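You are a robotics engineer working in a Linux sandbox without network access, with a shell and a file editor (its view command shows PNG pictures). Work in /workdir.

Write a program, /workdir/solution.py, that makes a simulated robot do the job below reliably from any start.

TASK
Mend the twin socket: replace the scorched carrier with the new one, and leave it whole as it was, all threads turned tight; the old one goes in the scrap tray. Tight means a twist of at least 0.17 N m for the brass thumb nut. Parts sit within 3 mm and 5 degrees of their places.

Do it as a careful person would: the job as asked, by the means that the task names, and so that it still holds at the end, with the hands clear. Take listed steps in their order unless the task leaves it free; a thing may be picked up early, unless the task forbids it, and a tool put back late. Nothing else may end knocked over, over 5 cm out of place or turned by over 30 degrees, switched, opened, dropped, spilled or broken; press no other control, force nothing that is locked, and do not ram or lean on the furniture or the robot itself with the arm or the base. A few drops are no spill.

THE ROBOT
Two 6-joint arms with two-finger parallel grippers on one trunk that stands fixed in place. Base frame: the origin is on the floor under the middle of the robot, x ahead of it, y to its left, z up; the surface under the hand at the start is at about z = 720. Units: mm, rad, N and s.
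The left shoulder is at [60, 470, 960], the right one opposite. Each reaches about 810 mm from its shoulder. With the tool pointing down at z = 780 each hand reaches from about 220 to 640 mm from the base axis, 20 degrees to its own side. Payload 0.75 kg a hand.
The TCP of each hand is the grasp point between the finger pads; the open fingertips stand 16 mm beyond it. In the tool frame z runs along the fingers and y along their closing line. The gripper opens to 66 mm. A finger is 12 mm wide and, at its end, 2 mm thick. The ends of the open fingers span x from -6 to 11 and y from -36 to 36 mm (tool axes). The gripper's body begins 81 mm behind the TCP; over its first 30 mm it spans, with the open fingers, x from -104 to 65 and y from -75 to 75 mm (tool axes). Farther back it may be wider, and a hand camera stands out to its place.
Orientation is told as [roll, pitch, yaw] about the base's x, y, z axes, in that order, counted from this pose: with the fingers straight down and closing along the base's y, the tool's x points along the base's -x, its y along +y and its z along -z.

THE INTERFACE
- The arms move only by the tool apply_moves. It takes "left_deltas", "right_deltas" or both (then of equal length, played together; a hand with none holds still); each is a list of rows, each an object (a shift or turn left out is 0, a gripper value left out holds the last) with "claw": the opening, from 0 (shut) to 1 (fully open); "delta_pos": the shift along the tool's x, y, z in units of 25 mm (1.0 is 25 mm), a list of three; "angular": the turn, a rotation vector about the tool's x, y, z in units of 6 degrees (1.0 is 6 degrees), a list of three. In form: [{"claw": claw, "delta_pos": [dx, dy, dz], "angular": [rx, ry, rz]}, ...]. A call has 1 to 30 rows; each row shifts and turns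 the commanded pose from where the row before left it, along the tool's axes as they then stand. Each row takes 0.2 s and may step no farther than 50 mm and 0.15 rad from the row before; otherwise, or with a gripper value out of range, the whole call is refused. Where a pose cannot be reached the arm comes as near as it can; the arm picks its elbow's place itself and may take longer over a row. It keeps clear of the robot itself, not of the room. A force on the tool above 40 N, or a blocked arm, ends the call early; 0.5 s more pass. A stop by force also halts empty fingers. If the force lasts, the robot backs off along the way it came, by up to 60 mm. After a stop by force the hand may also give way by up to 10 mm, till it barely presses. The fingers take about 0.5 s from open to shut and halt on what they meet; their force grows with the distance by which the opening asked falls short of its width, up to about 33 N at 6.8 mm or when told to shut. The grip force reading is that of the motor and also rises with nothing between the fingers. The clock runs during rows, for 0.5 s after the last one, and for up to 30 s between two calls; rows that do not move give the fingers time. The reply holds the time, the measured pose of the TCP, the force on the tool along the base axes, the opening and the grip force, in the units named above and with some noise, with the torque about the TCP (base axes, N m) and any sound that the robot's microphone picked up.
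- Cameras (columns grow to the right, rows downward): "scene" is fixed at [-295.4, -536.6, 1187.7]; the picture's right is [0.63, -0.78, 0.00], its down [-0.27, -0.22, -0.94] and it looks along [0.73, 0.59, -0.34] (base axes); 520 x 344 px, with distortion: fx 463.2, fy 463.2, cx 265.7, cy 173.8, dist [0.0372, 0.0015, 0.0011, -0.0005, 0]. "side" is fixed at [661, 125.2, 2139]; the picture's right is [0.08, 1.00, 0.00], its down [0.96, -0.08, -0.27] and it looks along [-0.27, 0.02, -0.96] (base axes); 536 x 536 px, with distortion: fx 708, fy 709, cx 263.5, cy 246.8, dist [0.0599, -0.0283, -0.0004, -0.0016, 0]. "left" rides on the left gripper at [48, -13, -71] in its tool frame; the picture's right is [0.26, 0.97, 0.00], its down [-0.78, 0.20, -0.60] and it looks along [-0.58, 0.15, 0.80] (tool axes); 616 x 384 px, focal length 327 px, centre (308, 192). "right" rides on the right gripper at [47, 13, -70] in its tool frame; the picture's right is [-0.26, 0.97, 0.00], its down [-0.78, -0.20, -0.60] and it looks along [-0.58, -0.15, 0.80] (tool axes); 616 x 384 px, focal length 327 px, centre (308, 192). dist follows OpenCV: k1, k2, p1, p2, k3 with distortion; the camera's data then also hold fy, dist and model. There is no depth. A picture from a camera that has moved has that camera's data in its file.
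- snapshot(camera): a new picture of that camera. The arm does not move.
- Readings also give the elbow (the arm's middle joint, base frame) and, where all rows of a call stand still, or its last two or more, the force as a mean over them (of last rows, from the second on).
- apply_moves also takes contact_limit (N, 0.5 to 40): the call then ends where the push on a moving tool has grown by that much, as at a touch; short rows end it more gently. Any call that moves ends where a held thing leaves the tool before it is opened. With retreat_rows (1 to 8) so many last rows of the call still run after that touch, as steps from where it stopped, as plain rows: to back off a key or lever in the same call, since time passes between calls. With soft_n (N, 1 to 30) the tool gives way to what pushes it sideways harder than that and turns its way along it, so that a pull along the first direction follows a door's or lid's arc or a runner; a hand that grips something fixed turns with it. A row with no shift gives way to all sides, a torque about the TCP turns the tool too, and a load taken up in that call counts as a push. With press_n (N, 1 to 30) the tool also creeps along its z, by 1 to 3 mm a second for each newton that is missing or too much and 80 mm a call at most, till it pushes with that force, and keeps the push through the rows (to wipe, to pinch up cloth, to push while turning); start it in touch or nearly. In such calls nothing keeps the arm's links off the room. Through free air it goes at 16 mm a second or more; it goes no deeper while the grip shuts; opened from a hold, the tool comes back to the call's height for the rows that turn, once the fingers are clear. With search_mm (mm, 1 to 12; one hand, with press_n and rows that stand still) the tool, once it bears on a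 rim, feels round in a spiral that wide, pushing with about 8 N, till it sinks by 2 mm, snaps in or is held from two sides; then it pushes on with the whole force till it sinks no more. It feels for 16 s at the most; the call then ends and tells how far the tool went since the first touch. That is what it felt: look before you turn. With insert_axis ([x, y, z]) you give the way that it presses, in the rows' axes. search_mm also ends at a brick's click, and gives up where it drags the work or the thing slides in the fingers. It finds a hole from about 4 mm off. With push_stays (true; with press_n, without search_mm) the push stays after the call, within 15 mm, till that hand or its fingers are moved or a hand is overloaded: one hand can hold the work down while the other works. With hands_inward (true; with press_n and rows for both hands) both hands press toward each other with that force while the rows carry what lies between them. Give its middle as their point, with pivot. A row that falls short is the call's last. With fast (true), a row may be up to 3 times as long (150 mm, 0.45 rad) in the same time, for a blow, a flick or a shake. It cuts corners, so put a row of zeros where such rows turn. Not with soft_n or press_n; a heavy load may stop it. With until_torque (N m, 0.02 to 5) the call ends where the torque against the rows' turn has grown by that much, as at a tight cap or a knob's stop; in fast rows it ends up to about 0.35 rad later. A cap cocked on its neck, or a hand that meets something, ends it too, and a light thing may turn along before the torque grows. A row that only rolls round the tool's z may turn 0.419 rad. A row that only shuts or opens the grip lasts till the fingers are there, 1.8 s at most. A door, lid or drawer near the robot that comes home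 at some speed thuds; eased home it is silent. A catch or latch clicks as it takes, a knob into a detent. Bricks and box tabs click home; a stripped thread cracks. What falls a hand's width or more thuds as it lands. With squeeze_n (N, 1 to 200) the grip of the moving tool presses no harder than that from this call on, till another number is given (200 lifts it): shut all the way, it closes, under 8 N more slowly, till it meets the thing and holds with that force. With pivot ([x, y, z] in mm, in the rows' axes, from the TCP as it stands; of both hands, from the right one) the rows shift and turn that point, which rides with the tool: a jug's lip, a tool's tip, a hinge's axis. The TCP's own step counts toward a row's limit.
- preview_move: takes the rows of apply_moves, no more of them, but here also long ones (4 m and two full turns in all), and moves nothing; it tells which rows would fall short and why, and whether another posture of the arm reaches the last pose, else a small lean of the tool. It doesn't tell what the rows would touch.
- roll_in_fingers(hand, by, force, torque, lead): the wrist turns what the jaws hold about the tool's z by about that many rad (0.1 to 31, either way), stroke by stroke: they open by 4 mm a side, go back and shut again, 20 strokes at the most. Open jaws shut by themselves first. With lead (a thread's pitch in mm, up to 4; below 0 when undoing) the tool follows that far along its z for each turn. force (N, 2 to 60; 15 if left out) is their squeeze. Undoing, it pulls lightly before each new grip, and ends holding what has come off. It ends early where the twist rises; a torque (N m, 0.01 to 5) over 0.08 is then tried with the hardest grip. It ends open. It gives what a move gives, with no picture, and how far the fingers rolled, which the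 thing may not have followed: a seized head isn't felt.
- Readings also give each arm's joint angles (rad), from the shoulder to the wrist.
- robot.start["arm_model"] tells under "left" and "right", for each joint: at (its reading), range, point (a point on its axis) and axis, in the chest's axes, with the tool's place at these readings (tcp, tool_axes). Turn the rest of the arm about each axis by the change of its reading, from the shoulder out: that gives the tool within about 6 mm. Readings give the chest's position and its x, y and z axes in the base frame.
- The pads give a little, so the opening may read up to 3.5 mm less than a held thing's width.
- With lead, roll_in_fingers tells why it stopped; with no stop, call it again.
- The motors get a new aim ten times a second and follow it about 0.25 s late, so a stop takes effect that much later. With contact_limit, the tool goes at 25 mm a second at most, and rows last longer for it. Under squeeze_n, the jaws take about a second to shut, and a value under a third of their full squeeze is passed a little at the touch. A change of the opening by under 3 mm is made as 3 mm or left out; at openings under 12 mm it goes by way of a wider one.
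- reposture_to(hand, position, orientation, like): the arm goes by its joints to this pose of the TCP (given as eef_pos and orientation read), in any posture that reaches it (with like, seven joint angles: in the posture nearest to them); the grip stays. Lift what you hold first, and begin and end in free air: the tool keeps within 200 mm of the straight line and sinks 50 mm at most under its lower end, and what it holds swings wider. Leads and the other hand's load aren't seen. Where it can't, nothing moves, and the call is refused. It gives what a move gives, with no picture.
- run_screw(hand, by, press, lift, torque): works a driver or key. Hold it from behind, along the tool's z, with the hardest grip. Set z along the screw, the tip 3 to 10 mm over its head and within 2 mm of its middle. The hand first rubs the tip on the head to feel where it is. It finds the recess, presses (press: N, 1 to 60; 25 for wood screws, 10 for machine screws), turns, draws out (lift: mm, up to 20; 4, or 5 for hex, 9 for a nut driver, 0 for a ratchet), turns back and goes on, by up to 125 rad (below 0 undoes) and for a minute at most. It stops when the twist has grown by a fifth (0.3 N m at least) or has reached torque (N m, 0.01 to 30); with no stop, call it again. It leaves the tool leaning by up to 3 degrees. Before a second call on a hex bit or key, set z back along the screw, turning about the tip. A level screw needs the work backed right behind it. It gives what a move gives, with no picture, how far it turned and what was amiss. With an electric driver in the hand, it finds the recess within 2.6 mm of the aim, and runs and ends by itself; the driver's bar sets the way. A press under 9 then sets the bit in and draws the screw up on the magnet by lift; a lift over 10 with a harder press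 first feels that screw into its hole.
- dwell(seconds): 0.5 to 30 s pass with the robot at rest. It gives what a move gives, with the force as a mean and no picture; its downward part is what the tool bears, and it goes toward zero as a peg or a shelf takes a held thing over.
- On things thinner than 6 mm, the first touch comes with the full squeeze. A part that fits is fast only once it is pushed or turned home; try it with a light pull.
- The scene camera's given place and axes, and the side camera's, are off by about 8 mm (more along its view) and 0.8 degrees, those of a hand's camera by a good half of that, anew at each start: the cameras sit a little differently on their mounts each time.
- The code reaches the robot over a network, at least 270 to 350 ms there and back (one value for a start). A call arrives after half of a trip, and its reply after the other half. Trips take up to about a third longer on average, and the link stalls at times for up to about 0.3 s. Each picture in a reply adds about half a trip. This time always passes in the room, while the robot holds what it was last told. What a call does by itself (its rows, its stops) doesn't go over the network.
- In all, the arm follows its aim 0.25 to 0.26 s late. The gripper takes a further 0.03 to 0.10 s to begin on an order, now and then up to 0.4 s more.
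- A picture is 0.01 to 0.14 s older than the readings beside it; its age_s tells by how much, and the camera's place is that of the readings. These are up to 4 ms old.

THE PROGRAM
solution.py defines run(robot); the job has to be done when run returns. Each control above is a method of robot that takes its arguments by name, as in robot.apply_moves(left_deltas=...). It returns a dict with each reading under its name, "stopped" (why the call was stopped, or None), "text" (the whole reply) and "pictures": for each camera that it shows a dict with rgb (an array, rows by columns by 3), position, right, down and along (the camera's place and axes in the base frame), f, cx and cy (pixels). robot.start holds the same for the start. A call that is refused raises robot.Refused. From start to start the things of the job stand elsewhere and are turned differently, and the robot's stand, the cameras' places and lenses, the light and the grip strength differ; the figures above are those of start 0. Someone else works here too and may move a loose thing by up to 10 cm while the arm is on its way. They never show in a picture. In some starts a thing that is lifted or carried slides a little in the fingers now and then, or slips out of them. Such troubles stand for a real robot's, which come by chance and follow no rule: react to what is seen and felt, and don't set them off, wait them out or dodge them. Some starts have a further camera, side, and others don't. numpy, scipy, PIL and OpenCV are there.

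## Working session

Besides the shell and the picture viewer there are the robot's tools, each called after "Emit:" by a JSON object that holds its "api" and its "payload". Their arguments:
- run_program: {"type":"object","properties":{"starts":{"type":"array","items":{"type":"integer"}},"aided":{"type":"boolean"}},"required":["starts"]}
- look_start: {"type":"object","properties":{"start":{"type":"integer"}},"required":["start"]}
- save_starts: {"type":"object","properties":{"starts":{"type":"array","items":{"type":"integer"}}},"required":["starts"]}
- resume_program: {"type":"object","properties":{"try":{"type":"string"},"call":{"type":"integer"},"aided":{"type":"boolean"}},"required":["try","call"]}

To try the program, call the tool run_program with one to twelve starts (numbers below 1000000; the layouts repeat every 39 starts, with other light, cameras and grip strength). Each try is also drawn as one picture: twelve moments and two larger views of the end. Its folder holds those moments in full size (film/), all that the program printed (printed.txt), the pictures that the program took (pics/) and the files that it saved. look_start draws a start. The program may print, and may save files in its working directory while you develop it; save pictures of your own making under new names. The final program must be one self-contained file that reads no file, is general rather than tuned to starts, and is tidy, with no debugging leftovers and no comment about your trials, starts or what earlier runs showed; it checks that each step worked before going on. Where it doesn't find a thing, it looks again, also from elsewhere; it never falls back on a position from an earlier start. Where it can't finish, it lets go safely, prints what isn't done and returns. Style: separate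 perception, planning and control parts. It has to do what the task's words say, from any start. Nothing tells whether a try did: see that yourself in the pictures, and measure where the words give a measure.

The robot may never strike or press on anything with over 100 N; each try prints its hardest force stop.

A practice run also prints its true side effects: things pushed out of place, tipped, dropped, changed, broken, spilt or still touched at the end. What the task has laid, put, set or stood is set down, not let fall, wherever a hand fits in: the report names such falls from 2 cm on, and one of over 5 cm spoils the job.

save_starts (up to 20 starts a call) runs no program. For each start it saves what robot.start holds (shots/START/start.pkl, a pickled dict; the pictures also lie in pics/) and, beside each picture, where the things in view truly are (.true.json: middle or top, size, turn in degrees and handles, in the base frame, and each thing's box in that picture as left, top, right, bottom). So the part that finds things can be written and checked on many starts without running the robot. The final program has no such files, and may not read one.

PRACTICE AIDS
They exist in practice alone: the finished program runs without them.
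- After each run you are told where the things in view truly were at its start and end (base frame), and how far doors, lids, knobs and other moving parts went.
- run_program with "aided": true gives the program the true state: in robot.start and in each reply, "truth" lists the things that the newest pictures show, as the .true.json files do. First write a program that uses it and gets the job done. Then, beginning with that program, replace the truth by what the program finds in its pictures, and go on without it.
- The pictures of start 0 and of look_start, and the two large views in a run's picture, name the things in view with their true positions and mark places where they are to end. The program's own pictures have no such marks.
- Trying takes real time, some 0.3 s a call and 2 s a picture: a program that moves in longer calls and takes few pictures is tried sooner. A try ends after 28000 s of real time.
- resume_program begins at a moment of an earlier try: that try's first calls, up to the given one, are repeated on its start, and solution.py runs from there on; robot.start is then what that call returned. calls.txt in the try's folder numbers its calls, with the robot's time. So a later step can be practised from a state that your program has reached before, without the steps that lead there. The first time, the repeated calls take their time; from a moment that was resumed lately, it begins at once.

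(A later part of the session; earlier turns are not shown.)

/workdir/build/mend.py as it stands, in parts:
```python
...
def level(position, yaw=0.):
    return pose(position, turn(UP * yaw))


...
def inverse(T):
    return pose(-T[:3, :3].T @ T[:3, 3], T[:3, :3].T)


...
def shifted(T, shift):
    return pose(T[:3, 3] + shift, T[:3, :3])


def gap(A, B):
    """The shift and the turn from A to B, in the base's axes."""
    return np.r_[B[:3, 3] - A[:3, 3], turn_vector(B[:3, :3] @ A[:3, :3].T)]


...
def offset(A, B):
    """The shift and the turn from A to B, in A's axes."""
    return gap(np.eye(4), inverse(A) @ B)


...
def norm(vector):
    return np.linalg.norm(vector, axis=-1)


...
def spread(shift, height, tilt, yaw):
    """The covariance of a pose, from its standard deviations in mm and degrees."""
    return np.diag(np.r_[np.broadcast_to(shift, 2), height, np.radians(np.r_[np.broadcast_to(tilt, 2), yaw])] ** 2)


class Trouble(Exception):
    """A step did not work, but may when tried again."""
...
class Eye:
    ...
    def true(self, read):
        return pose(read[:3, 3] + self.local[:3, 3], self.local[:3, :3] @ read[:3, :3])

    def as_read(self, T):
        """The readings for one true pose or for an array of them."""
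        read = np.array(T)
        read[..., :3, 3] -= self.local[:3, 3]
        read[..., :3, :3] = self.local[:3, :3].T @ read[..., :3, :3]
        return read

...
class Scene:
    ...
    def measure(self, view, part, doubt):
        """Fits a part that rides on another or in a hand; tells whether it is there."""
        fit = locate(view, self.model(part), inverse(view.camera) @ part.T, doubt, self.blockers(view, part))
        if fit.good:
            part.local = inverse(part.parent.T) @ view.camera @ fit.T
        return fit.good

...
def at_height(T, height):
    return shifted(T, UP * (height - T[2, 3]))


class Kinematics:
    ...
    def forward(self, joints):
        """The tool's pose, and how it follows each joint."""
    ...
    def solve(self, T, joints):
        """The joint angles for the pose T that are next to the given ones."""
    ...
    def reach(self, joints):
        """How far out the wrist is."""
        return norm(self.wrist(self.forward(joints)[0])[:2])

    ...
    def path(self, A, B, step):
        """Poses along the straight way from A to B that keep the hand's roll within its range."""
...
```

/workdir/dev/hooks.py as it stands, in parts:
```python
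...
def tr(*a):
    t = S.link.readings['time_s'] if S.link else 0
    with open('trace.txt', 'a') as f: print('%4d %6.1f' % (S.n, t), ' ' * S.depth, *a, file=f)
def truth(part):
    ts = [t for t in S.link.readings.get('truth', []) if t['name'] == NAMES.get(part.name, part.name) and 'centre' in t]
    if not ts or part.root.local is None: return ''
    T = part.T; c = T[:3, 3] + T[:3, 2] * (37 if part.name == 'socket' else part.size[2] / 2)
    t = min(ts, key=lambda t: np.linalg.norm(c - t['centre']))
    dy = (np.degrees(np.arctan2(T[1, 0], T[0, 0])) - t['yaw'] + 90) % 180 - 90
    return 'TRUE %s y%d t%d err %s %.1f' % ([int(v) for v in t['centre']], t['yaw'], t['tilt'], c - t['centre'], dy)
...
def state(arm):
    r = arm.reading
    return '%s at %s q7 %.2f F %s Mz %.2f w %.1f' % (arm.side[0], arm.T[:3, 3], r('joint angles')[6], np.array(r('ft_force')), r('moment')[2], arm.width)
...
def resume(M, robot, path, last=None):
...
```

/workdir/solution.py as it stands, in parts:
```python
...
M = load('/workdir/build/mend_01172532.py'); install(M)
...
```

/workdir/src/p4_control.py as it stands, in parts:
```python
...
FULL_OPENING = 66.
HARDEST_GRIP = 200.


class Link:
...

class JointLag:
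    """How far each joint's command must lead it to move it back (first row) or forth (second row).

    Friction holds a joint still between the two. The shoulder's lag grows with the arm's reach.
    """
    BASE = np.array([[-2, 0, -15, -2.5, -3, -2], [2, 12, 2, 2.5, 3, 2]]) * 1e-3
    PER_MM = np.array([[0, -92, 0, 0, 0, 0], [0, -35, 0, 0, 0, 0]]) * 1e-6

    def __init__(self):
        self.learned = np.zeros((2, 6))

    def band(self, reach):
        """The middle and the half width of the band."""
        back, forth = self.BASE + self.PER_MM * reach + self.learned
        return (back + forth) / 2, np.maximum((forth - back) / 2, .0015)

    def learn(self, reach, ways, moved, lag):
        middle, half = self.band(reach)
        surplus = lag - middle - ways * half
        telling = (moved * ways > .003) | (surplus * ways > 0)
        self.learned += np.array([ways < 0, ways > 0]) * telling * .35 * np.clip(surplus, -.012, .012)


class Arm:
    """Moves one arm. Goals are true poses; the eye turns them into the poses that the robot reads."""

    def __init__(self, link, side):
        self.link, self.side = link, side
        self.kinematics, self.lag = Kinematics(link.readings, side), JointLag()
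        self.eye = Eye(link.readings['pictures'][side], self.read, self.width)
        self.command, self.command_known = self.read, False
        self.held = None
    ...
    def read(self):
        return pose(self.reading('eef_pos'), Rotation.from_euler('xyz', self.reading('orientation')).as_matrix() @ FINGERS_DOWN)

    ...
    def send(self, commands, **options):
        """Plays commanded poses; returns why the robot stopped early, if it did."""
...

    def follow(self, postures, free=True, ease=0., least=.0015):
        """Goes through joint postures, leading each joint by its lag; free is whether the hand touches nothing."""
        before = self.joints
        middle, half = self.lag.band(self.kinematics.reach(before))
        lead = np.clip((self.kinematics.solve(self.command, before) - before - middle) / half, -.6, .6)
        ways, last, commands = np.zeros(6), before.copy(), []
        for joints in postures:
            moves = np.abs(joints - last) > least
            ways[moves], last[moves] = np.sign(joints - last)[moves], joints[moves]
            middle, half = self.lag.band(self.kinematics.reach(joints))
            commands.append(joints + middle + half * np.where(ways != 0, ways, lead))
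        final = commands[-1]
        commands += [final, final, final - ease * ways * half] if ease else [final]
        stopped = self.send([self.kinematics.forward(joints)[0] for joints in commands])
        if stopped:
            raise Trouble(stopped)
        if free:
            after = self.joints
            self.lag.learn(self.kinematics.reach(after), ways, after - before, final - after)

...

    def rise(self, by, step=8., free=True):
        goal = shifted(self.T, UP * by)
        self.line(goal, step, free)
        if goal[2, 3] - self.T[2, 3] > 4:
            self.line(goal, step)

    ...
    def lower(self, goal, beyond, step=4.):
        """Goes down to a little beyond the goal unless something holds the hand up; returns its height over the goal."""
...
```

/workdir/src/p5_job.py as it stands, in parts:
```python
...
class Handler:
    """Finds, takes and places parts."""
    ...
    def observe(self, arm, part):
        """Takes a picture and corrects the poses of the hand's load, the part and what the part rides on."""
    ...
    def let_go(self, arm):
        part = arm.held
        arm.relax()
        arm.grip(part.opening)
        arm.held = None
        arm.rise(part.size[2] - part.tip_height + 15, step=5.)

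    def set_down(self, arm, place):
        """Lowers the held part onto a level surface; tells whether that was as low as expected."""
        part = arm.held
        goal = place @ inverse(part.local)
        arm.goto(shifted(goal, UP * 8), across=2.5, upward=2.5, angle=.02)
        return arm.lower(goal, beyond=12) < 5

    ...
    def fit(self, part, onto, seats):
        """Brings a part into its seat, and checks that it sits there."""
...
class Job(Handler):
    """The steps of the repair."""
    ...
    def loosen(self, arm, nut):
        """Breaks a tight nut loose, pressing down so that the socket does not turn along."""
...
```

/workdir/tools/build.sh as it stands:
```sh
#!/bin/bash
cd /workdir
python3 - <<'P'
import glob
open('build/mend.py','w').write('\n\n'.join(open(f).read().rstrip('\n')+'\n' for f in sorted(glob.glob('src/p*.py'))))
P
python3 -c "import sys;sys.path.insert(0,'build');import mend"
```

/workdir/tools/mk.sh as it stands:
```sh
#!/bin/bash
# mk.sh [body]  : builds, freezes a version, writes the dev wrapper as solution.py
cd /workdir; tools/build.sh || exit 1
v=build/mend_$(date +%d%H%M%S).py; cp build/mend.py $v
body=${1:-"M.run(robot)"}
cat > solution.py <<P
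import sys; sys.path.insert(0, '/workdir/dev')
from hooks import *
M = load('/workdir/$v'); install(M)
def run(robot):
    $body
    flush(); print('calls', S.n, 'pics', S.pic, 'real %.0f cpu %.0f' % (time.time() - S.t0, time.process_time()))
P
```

View /tmp/m.png

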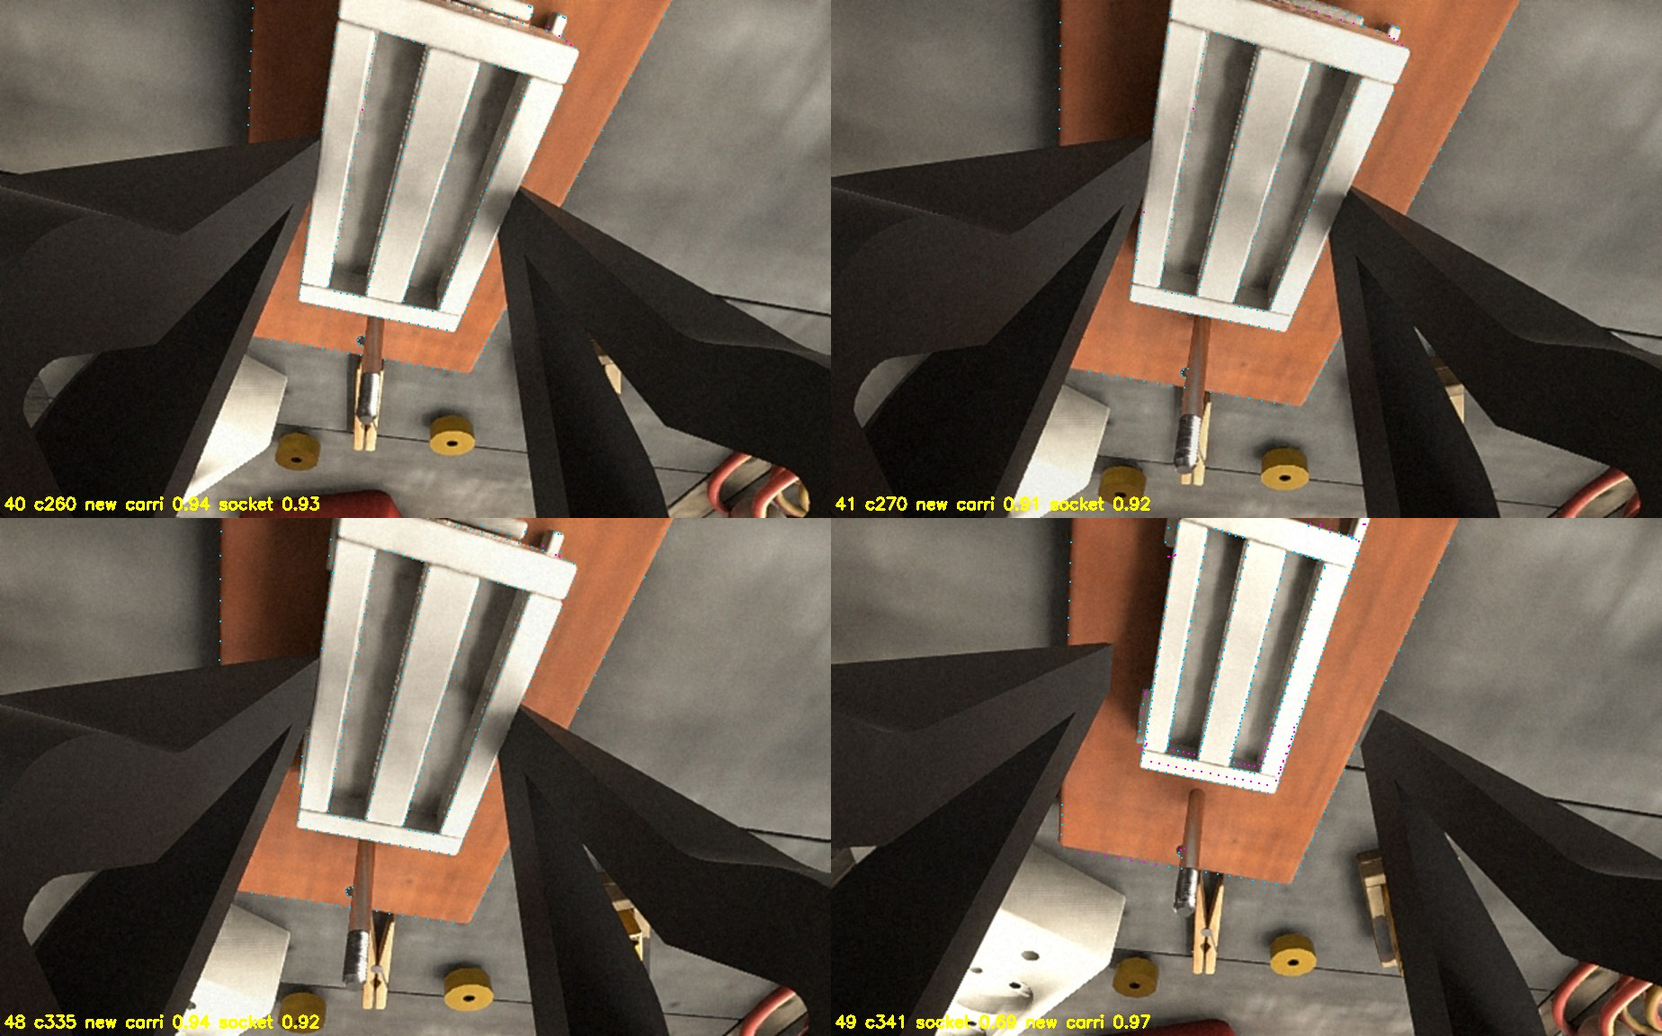

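```bash
cd /workdir; cp -r src /tmp/src_016; python3 - <<'P'
s=open('src/p4_control.py').read()
a=s.index("class JointLag:"); b=s.index("class Arm:")
s=s[:a]+'''class JointLag:
    """How far each joint's command must lead it to move it back (first row) or forth (second row).

    Friction holds a joint still between the two. The shoulder's lag grows with the arm's reach.
    """
    BASE = np.array([[-2, 0, -15, -3, -3, -2.5], [2, 12, 2, 3, 3, 2.5]]) * 1e-3
    PER_MM = np.array([[0, -92, 0, 0, 0, 0], [0, -35, 0, 0, 0, 0]]) * 1e-6
    GAIN = np.array([.1, .4, .3, .05, .15, 0])

    def __init__(self):
        self.learned = np.zeros((2, 6))

    def band(self, reach):
        """The middle and the half width of the band."""
        back, forth = self.BASE + self.PER_MM * reach + self.learned
        return (back + forth) / 2, np.maximum((forth - back) / 2, .0015)

    def learn(self, reach, ways, moved, lag):
        """Only a joint that has come some way shows its lag."""
        middle, half = self.band(reach)
        surplus = np.clip(lag - middle - ways * half, -.012, .012)
        self.learned += np.array([ways < 0, ways > 0]) * (moved * ways > .012) * self.GAIN * surplus


'''+s[b:]
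a=s.index("    def follow("); b=s.index("    def rise(")
s=s[:a]+'''    def drive(self, commands):
        """Plays commanded joint angles."""
        stopped = self.send([self.kinematics.forward(joints)[0] for joints in commands])
        if stopped:
            raise Trouble(stopped)

    def follow(self, postures, free=True):
        """Goes through joint postures, leading each joint by its lag; free is whether the hand touches nothing."""
        before = self.joints
        ways, last, commands = np.zeros(6), before.copy(), []
        for joints in postures:
            moves = np.abs(joints - last) > .002
            ways[moves], last[moves] = np.sign(joints - last)[moves], joints[moves]
            middle, half = self.lag.band(self.kinematics.reach(joints))
            commands.append(joints + middle + half * ways)
        self.drive(commands + commands[-1:])
        if free:
            after = self.joints
            self.lag.learn(self.kinematics.reach(after), ways, after - before, commands[-1] - after)

    def line(self, goal, step=25., free=True):
        postures = [self.joints]
        for T in self.kinematics.path(self.read, self.eye.as_read(goal), step):
            postures.append(self.kinematics.solve(T, postures[-1]))
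        self.follow(postures[1:], free)

    def settle(self, goal, across=.7, upward=1.5, tilt=.02, yaw=.012, tries=5):
        """Works off what is left of the way to the goal, moving as few joints as will do."""
        weights, extra = 1 / np.array([across, across, upward, tilt, tilt, yaw]), np.zeros((2, 6))
        for _ in range(tries):
            miss, joints = gap(self.read, self.eye.as_read(goal)) * weights, self.joints
            if max(norm(miss[:2]), np.abs(miss[2:]).max()) < 1:
                return
            J, options = self.kinematics.forward(joints)[1] * weights[:, None], []
            for use in list(itertools.product((0, 1), repeat=6))[1:]:
                step = np.linalg.lstsq(J * use, miss, rcond=1e-9)[0] * use
                options.append((np.sum((J @ step - miss) ** 2) + np.sum((J * use * JOINT_JERK) ** 2), step))
            step = min(options, key=lambda option: option[0])[1]
            step *= min(1, .03 / np.abs(step).max())
            middle, half = self.lag.band(self.kinematics.reach(joints))
            sides = np.array([step < 0, step > 0])
            self.drive([joints + step + middle + np.sign(step) * half + (extra * sides).sum(0)] * 3 + [joints + step + middle])
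            extra += sides * .6 * np.clip(joints + step - self.joints, -.004, .004)

    def goto(self, goal, **tolerances):
        if norm(gap(self.T, goal) * [1, 1, 1, 100, 100, 100]) > 4:
            self.line(goal, 12.)
        self.settle(goal, **tolerances)

    def swung(self, T, by):
        """The joint angles after the shoulder alone has lifted the hand from the pose T."""
        joints = self.kinematics.solve(self.eye.as_read(T), self.joints)
        return joints + np.eye(6)[1] * by / self.kinematics.forward(joints)[1][2, 1]

    def poised(self, goal, height):
        """The pose from which a dip of that height ends at the goal."""
        return self.eye.true(self.kinematics.forward(self.swung(goal, height))[0])

    def dip(self, by):
        """Goes down by the shoulder alone, on an arc that no other joint's lag disturbs."""
        self.follow([self.swung(self.T, -way) for way in np.arange(1, 5) * by / 4], free=False)

    def stir(self, centre, push=3., radius=4.5):
        """Bears lightly on what holds the hand up and moves it round the centre in a widening spiral."""
        joints = self.swung(at_height(centre, self.T[2, 3]), -push)
        middle, half = self.lag.band(self.kinematics.reach(joints))
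        joints[2] = self.joints[2]
        pushing, levers = joints + middle + half * np.eye(6)[1], norm(self.kinematics.forward(joints)[1][:2].T)
        commands = []
        for row in range(28):
            wide, angle = radius * (row + 3) / 30, row * 2 * np.pi / 5.6
            sideways, outward = (wide / levers[[0, 4]] + half[[0, 4]]) * [np.cos(angle), np.sin(angle)]
            commands.append(pushing + [sideways, 0, 0, 0, outward, sideways + .012 * np.sin(1.6 * angle)])
        self.drive(commands + [pushing])

'''+s[b:]
s=s.replace("HARDEST_GRIP = 200.\n","HARDEST_GRIP = 200.\nJOINT_JERK = np.array([.8, 1.2, 1., 2.5, 2.5, 2.5]) * 1e-3\n")
open('src/p4_control.py','w').write(s)
s=open('src/p5_job.py').read()
s=s.replace("across=2.5, upward=2.5, angle=.02)","across=2.5, upward=2.5, yaw=.05)")
open('src/p5_job.py','w').write(s)
P
cat > dev/exp2.py <<'P'
from hooks import *
def go(M, robot):
    UP = M.UP
    def aim(self, arm, onto, seat):
        part = arm.held; blind = part is self.scene.cover
        if blind:
            aside = onto.T[:3, 1] * 85 * np.sign(onto.T[:3, 1] @ (arm.kinematics.shoulder - onto.T[:3, 3]))
            arm.line(M.shifted(onto.T @ seat @ M.inverse(part.local), aside + UP * (part.depth + 8)))
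        for look in range(3):
            view = self.observe(arm, onto)
            if onto.parent is not None:
                self.scene.measure(view, onto, M.spread(.6, .2, .2, 1))
            goal = onto.T @ seat @ M.inverse(part.local)
            above = arm.poised(M.shifted(goal, UP * part.depth), 4)
            miss = M.gap(arm.T, above)
            if blind: arm.line(M.shifted(above, UP * 4), 12.)
            arm.goto(above, yaw=.008)
            if blind or M.norm(miss * [1, 1, .2, 30, 30, 30]) < 2.5: break
        return goal
    def insert(self, arm, onto, seats):
        part = arm.held
        seat = self.planner.seat(arm, part, onto, seats)
        self.go(arm, M.shifted(onto.T @ seat @ M.inverse(part.local), UP * (part.depth + 15)))
        offs = [(2, 0), (-2, 0), (0, 2), (-1.5, -1.5), (0, 0), (0, 0), (0, 0)]
        if part is self.scene.bars[1] or part is self.scene.nuts[1]: offs = [(0, -2), (0, 0), (0, 0), (0, 0)]
        def rel(): return M.offset(onto.T @ seat, part.T) * [1, 1, 1, 57, 57, 57]
        for i, nudge in enumerate(offs):
            goal = aim(self, arm, onto, M.shifted(seat, np.r_[nudge, 0]))
            tr('SEARCH', part.name, nudge, 'from', rel())
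            arm.dip(7.5)
            tr('SEARCH   dip', rel(), state(arm)[-40:])
            for k in range(2):
                if rel()[2] < part.depth - 2.5: break
                arm.stir(goal)
                tr('SEARCH  stir', rel(), state(arm)[-40:], truth(part)[:32], truth(onto.root)[:28])
            if rel()[2] < part.depth - 2.5:
                arm.lower(M.at_height(arm.T, goal[2, 3]), beyond=3)
                tr('SEARCH lower', rel(), state(arm)[-40:], truth(part)[:32])
                if rel()[2] > 3:
                    arm.stir(goal); arm.lower(M.at_height(arm.T, goal[2, 3]), beyond=3)
                    tr('SEARCH lower2', rel(), state(arm)[-40:], truth(part)[:32])
            left = rel()[2]
            self.scene.loosen(onto.root, M.spread(1, 0, 0, .5))
            if left < 3 and nudge == (0, 0):
                part.parent, part.local = onto, seat
                self.let_go(arm)
                return seat
            arm.rise(part.depth + 5 - left, step=4., free=False)
        raise M.Trouble(f'the {part.name} did not go in')
    M.Handler.insert = insert
    def screw_on(self, nut):
        self.fit(nut, self.scene.block, [nut.seat @ M.level(UP * M.THREAD_LENGTH, yaw) for yaw in nut.turns])
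    M.Job.screw_on = screw_on
    init = M.Job.steps
    def steps(self):
        for a in self.arms: a.lag.learned *= [0, 1, 0, 0, 0, 0]
        return init(self)
    M.Job.steps = steps
    resume(M, robot, '016_start12/ck05', last=12)
P
tools/mk.sh "import exp2; exp2.go(M, robot)"
```

```text
(no output)
```

Emit:
{"api": "resume_program", "payload": {"try": "016_start12", "call": 233, "aided": true}}

```text
start 12: the program ran to its end; ended at 2939 s after 1186 calls; force stops 0; side effects: none; picture: runs/021_start12/film.png
truly, at the start (base frame, mm): socket block middle [404.0, 238.0, 757.0], turned -93.0 degrees; new carrier middle [379.0, 404.0, 732.0], turned -67.0 degrees; socket cover middle [404.0, 238.0, 760.0], turned -93.0 degrees; contact bar middle [394.0, 239.0, 758.0], turned -93.0 degrees; contact bar middle [413.0, 238.0, 758.0], turned -93.0 degrees; brass thumb nut middle [407.0, 298.0, 786.0], turned -93.0 degrees; brass thumb nut middle [400.0, 178.0, 786.0], turned -93.0 degrees; scrap tray top [416.0, -98.0, 724.0], turned -65.0 degrees; clothes peg middle [410.0, 80.0, 725.0], turned -85.0 degrees; scrap tray middle [416.0, -98.0, 734.0], turned -65.0 degrees; spares board middle [440.0, 433.0, 723.0], turned -76.0 degrees; tape drawer middle [403.0, 381.0, 606.0], slid to 0.0 (shut 0.0, open 260.0); leaflet middle [694.0, 455.0, 853.0], turned -106.0 degrees; tool drawer middle [403.0, -156.0, 606.0], slid to 0.0 (shut 0.0, open 260.0)
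truly, at the end (base frame, mm): socket block middle [418.0, 226.0, 757.0], turned -91.0 degrees; new carrier middle [419.0, 226.0, 748.0], turned -91.0 degrees; socket cover middle [417.0, 225.0, 760.0], turned -91.0 degrees; contact bar middle [410.0, 225.0, 758.0], turned -91.0 degrees; contact bar middle [429.0, 226.0, 758.0], turned -91.0 degrees; brass thumb nut middle [459.0, 67.0, 726.0], turned -153.0 degrees; brass thumb nut middle [406.0, 171.0, 792.0], turned 53.0 degrees; scorched carrier middle [419.0, -100.0, 732.0], turned -125.0 degrees; scrap tray top [416.0, -98.0, 724.0], turned -65.0 degrees; spares board middle [440.0, 433.0, 723.0], turned -76.0 degrees; tape drawer middle [403.0, 381.0, 606.0], slid to 0.0 (shut 0.0, open 260.0); scrap tray middle [416.0, -98.0, 734.0], turned -65.0 degrees
truly, parts that move: tape drawer slides from 0 (shut) to 260 (open) mm: 0 at the start, 0 to 0 on the way, 0 at the end; tool drawer slides from 0 (shut) to 260 (open) mm: 0 at the start, 0 to 0 on the way, 0 at the end
trying again: the cover did not go in
trying again: the thumb nut did not go in
trying again: the thumb nut did not go in
trying again: the thumb nut did not go in
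trying again: the thumb nut did not go in
trying again: the thumb nut does not show in its seat
Cannot screw a thumb nut on: it did not work after several tries. Not done: screw a thumb nut on; screw a thumb nut on
calls 1419 pics 170 real 2688 cpu 63
```

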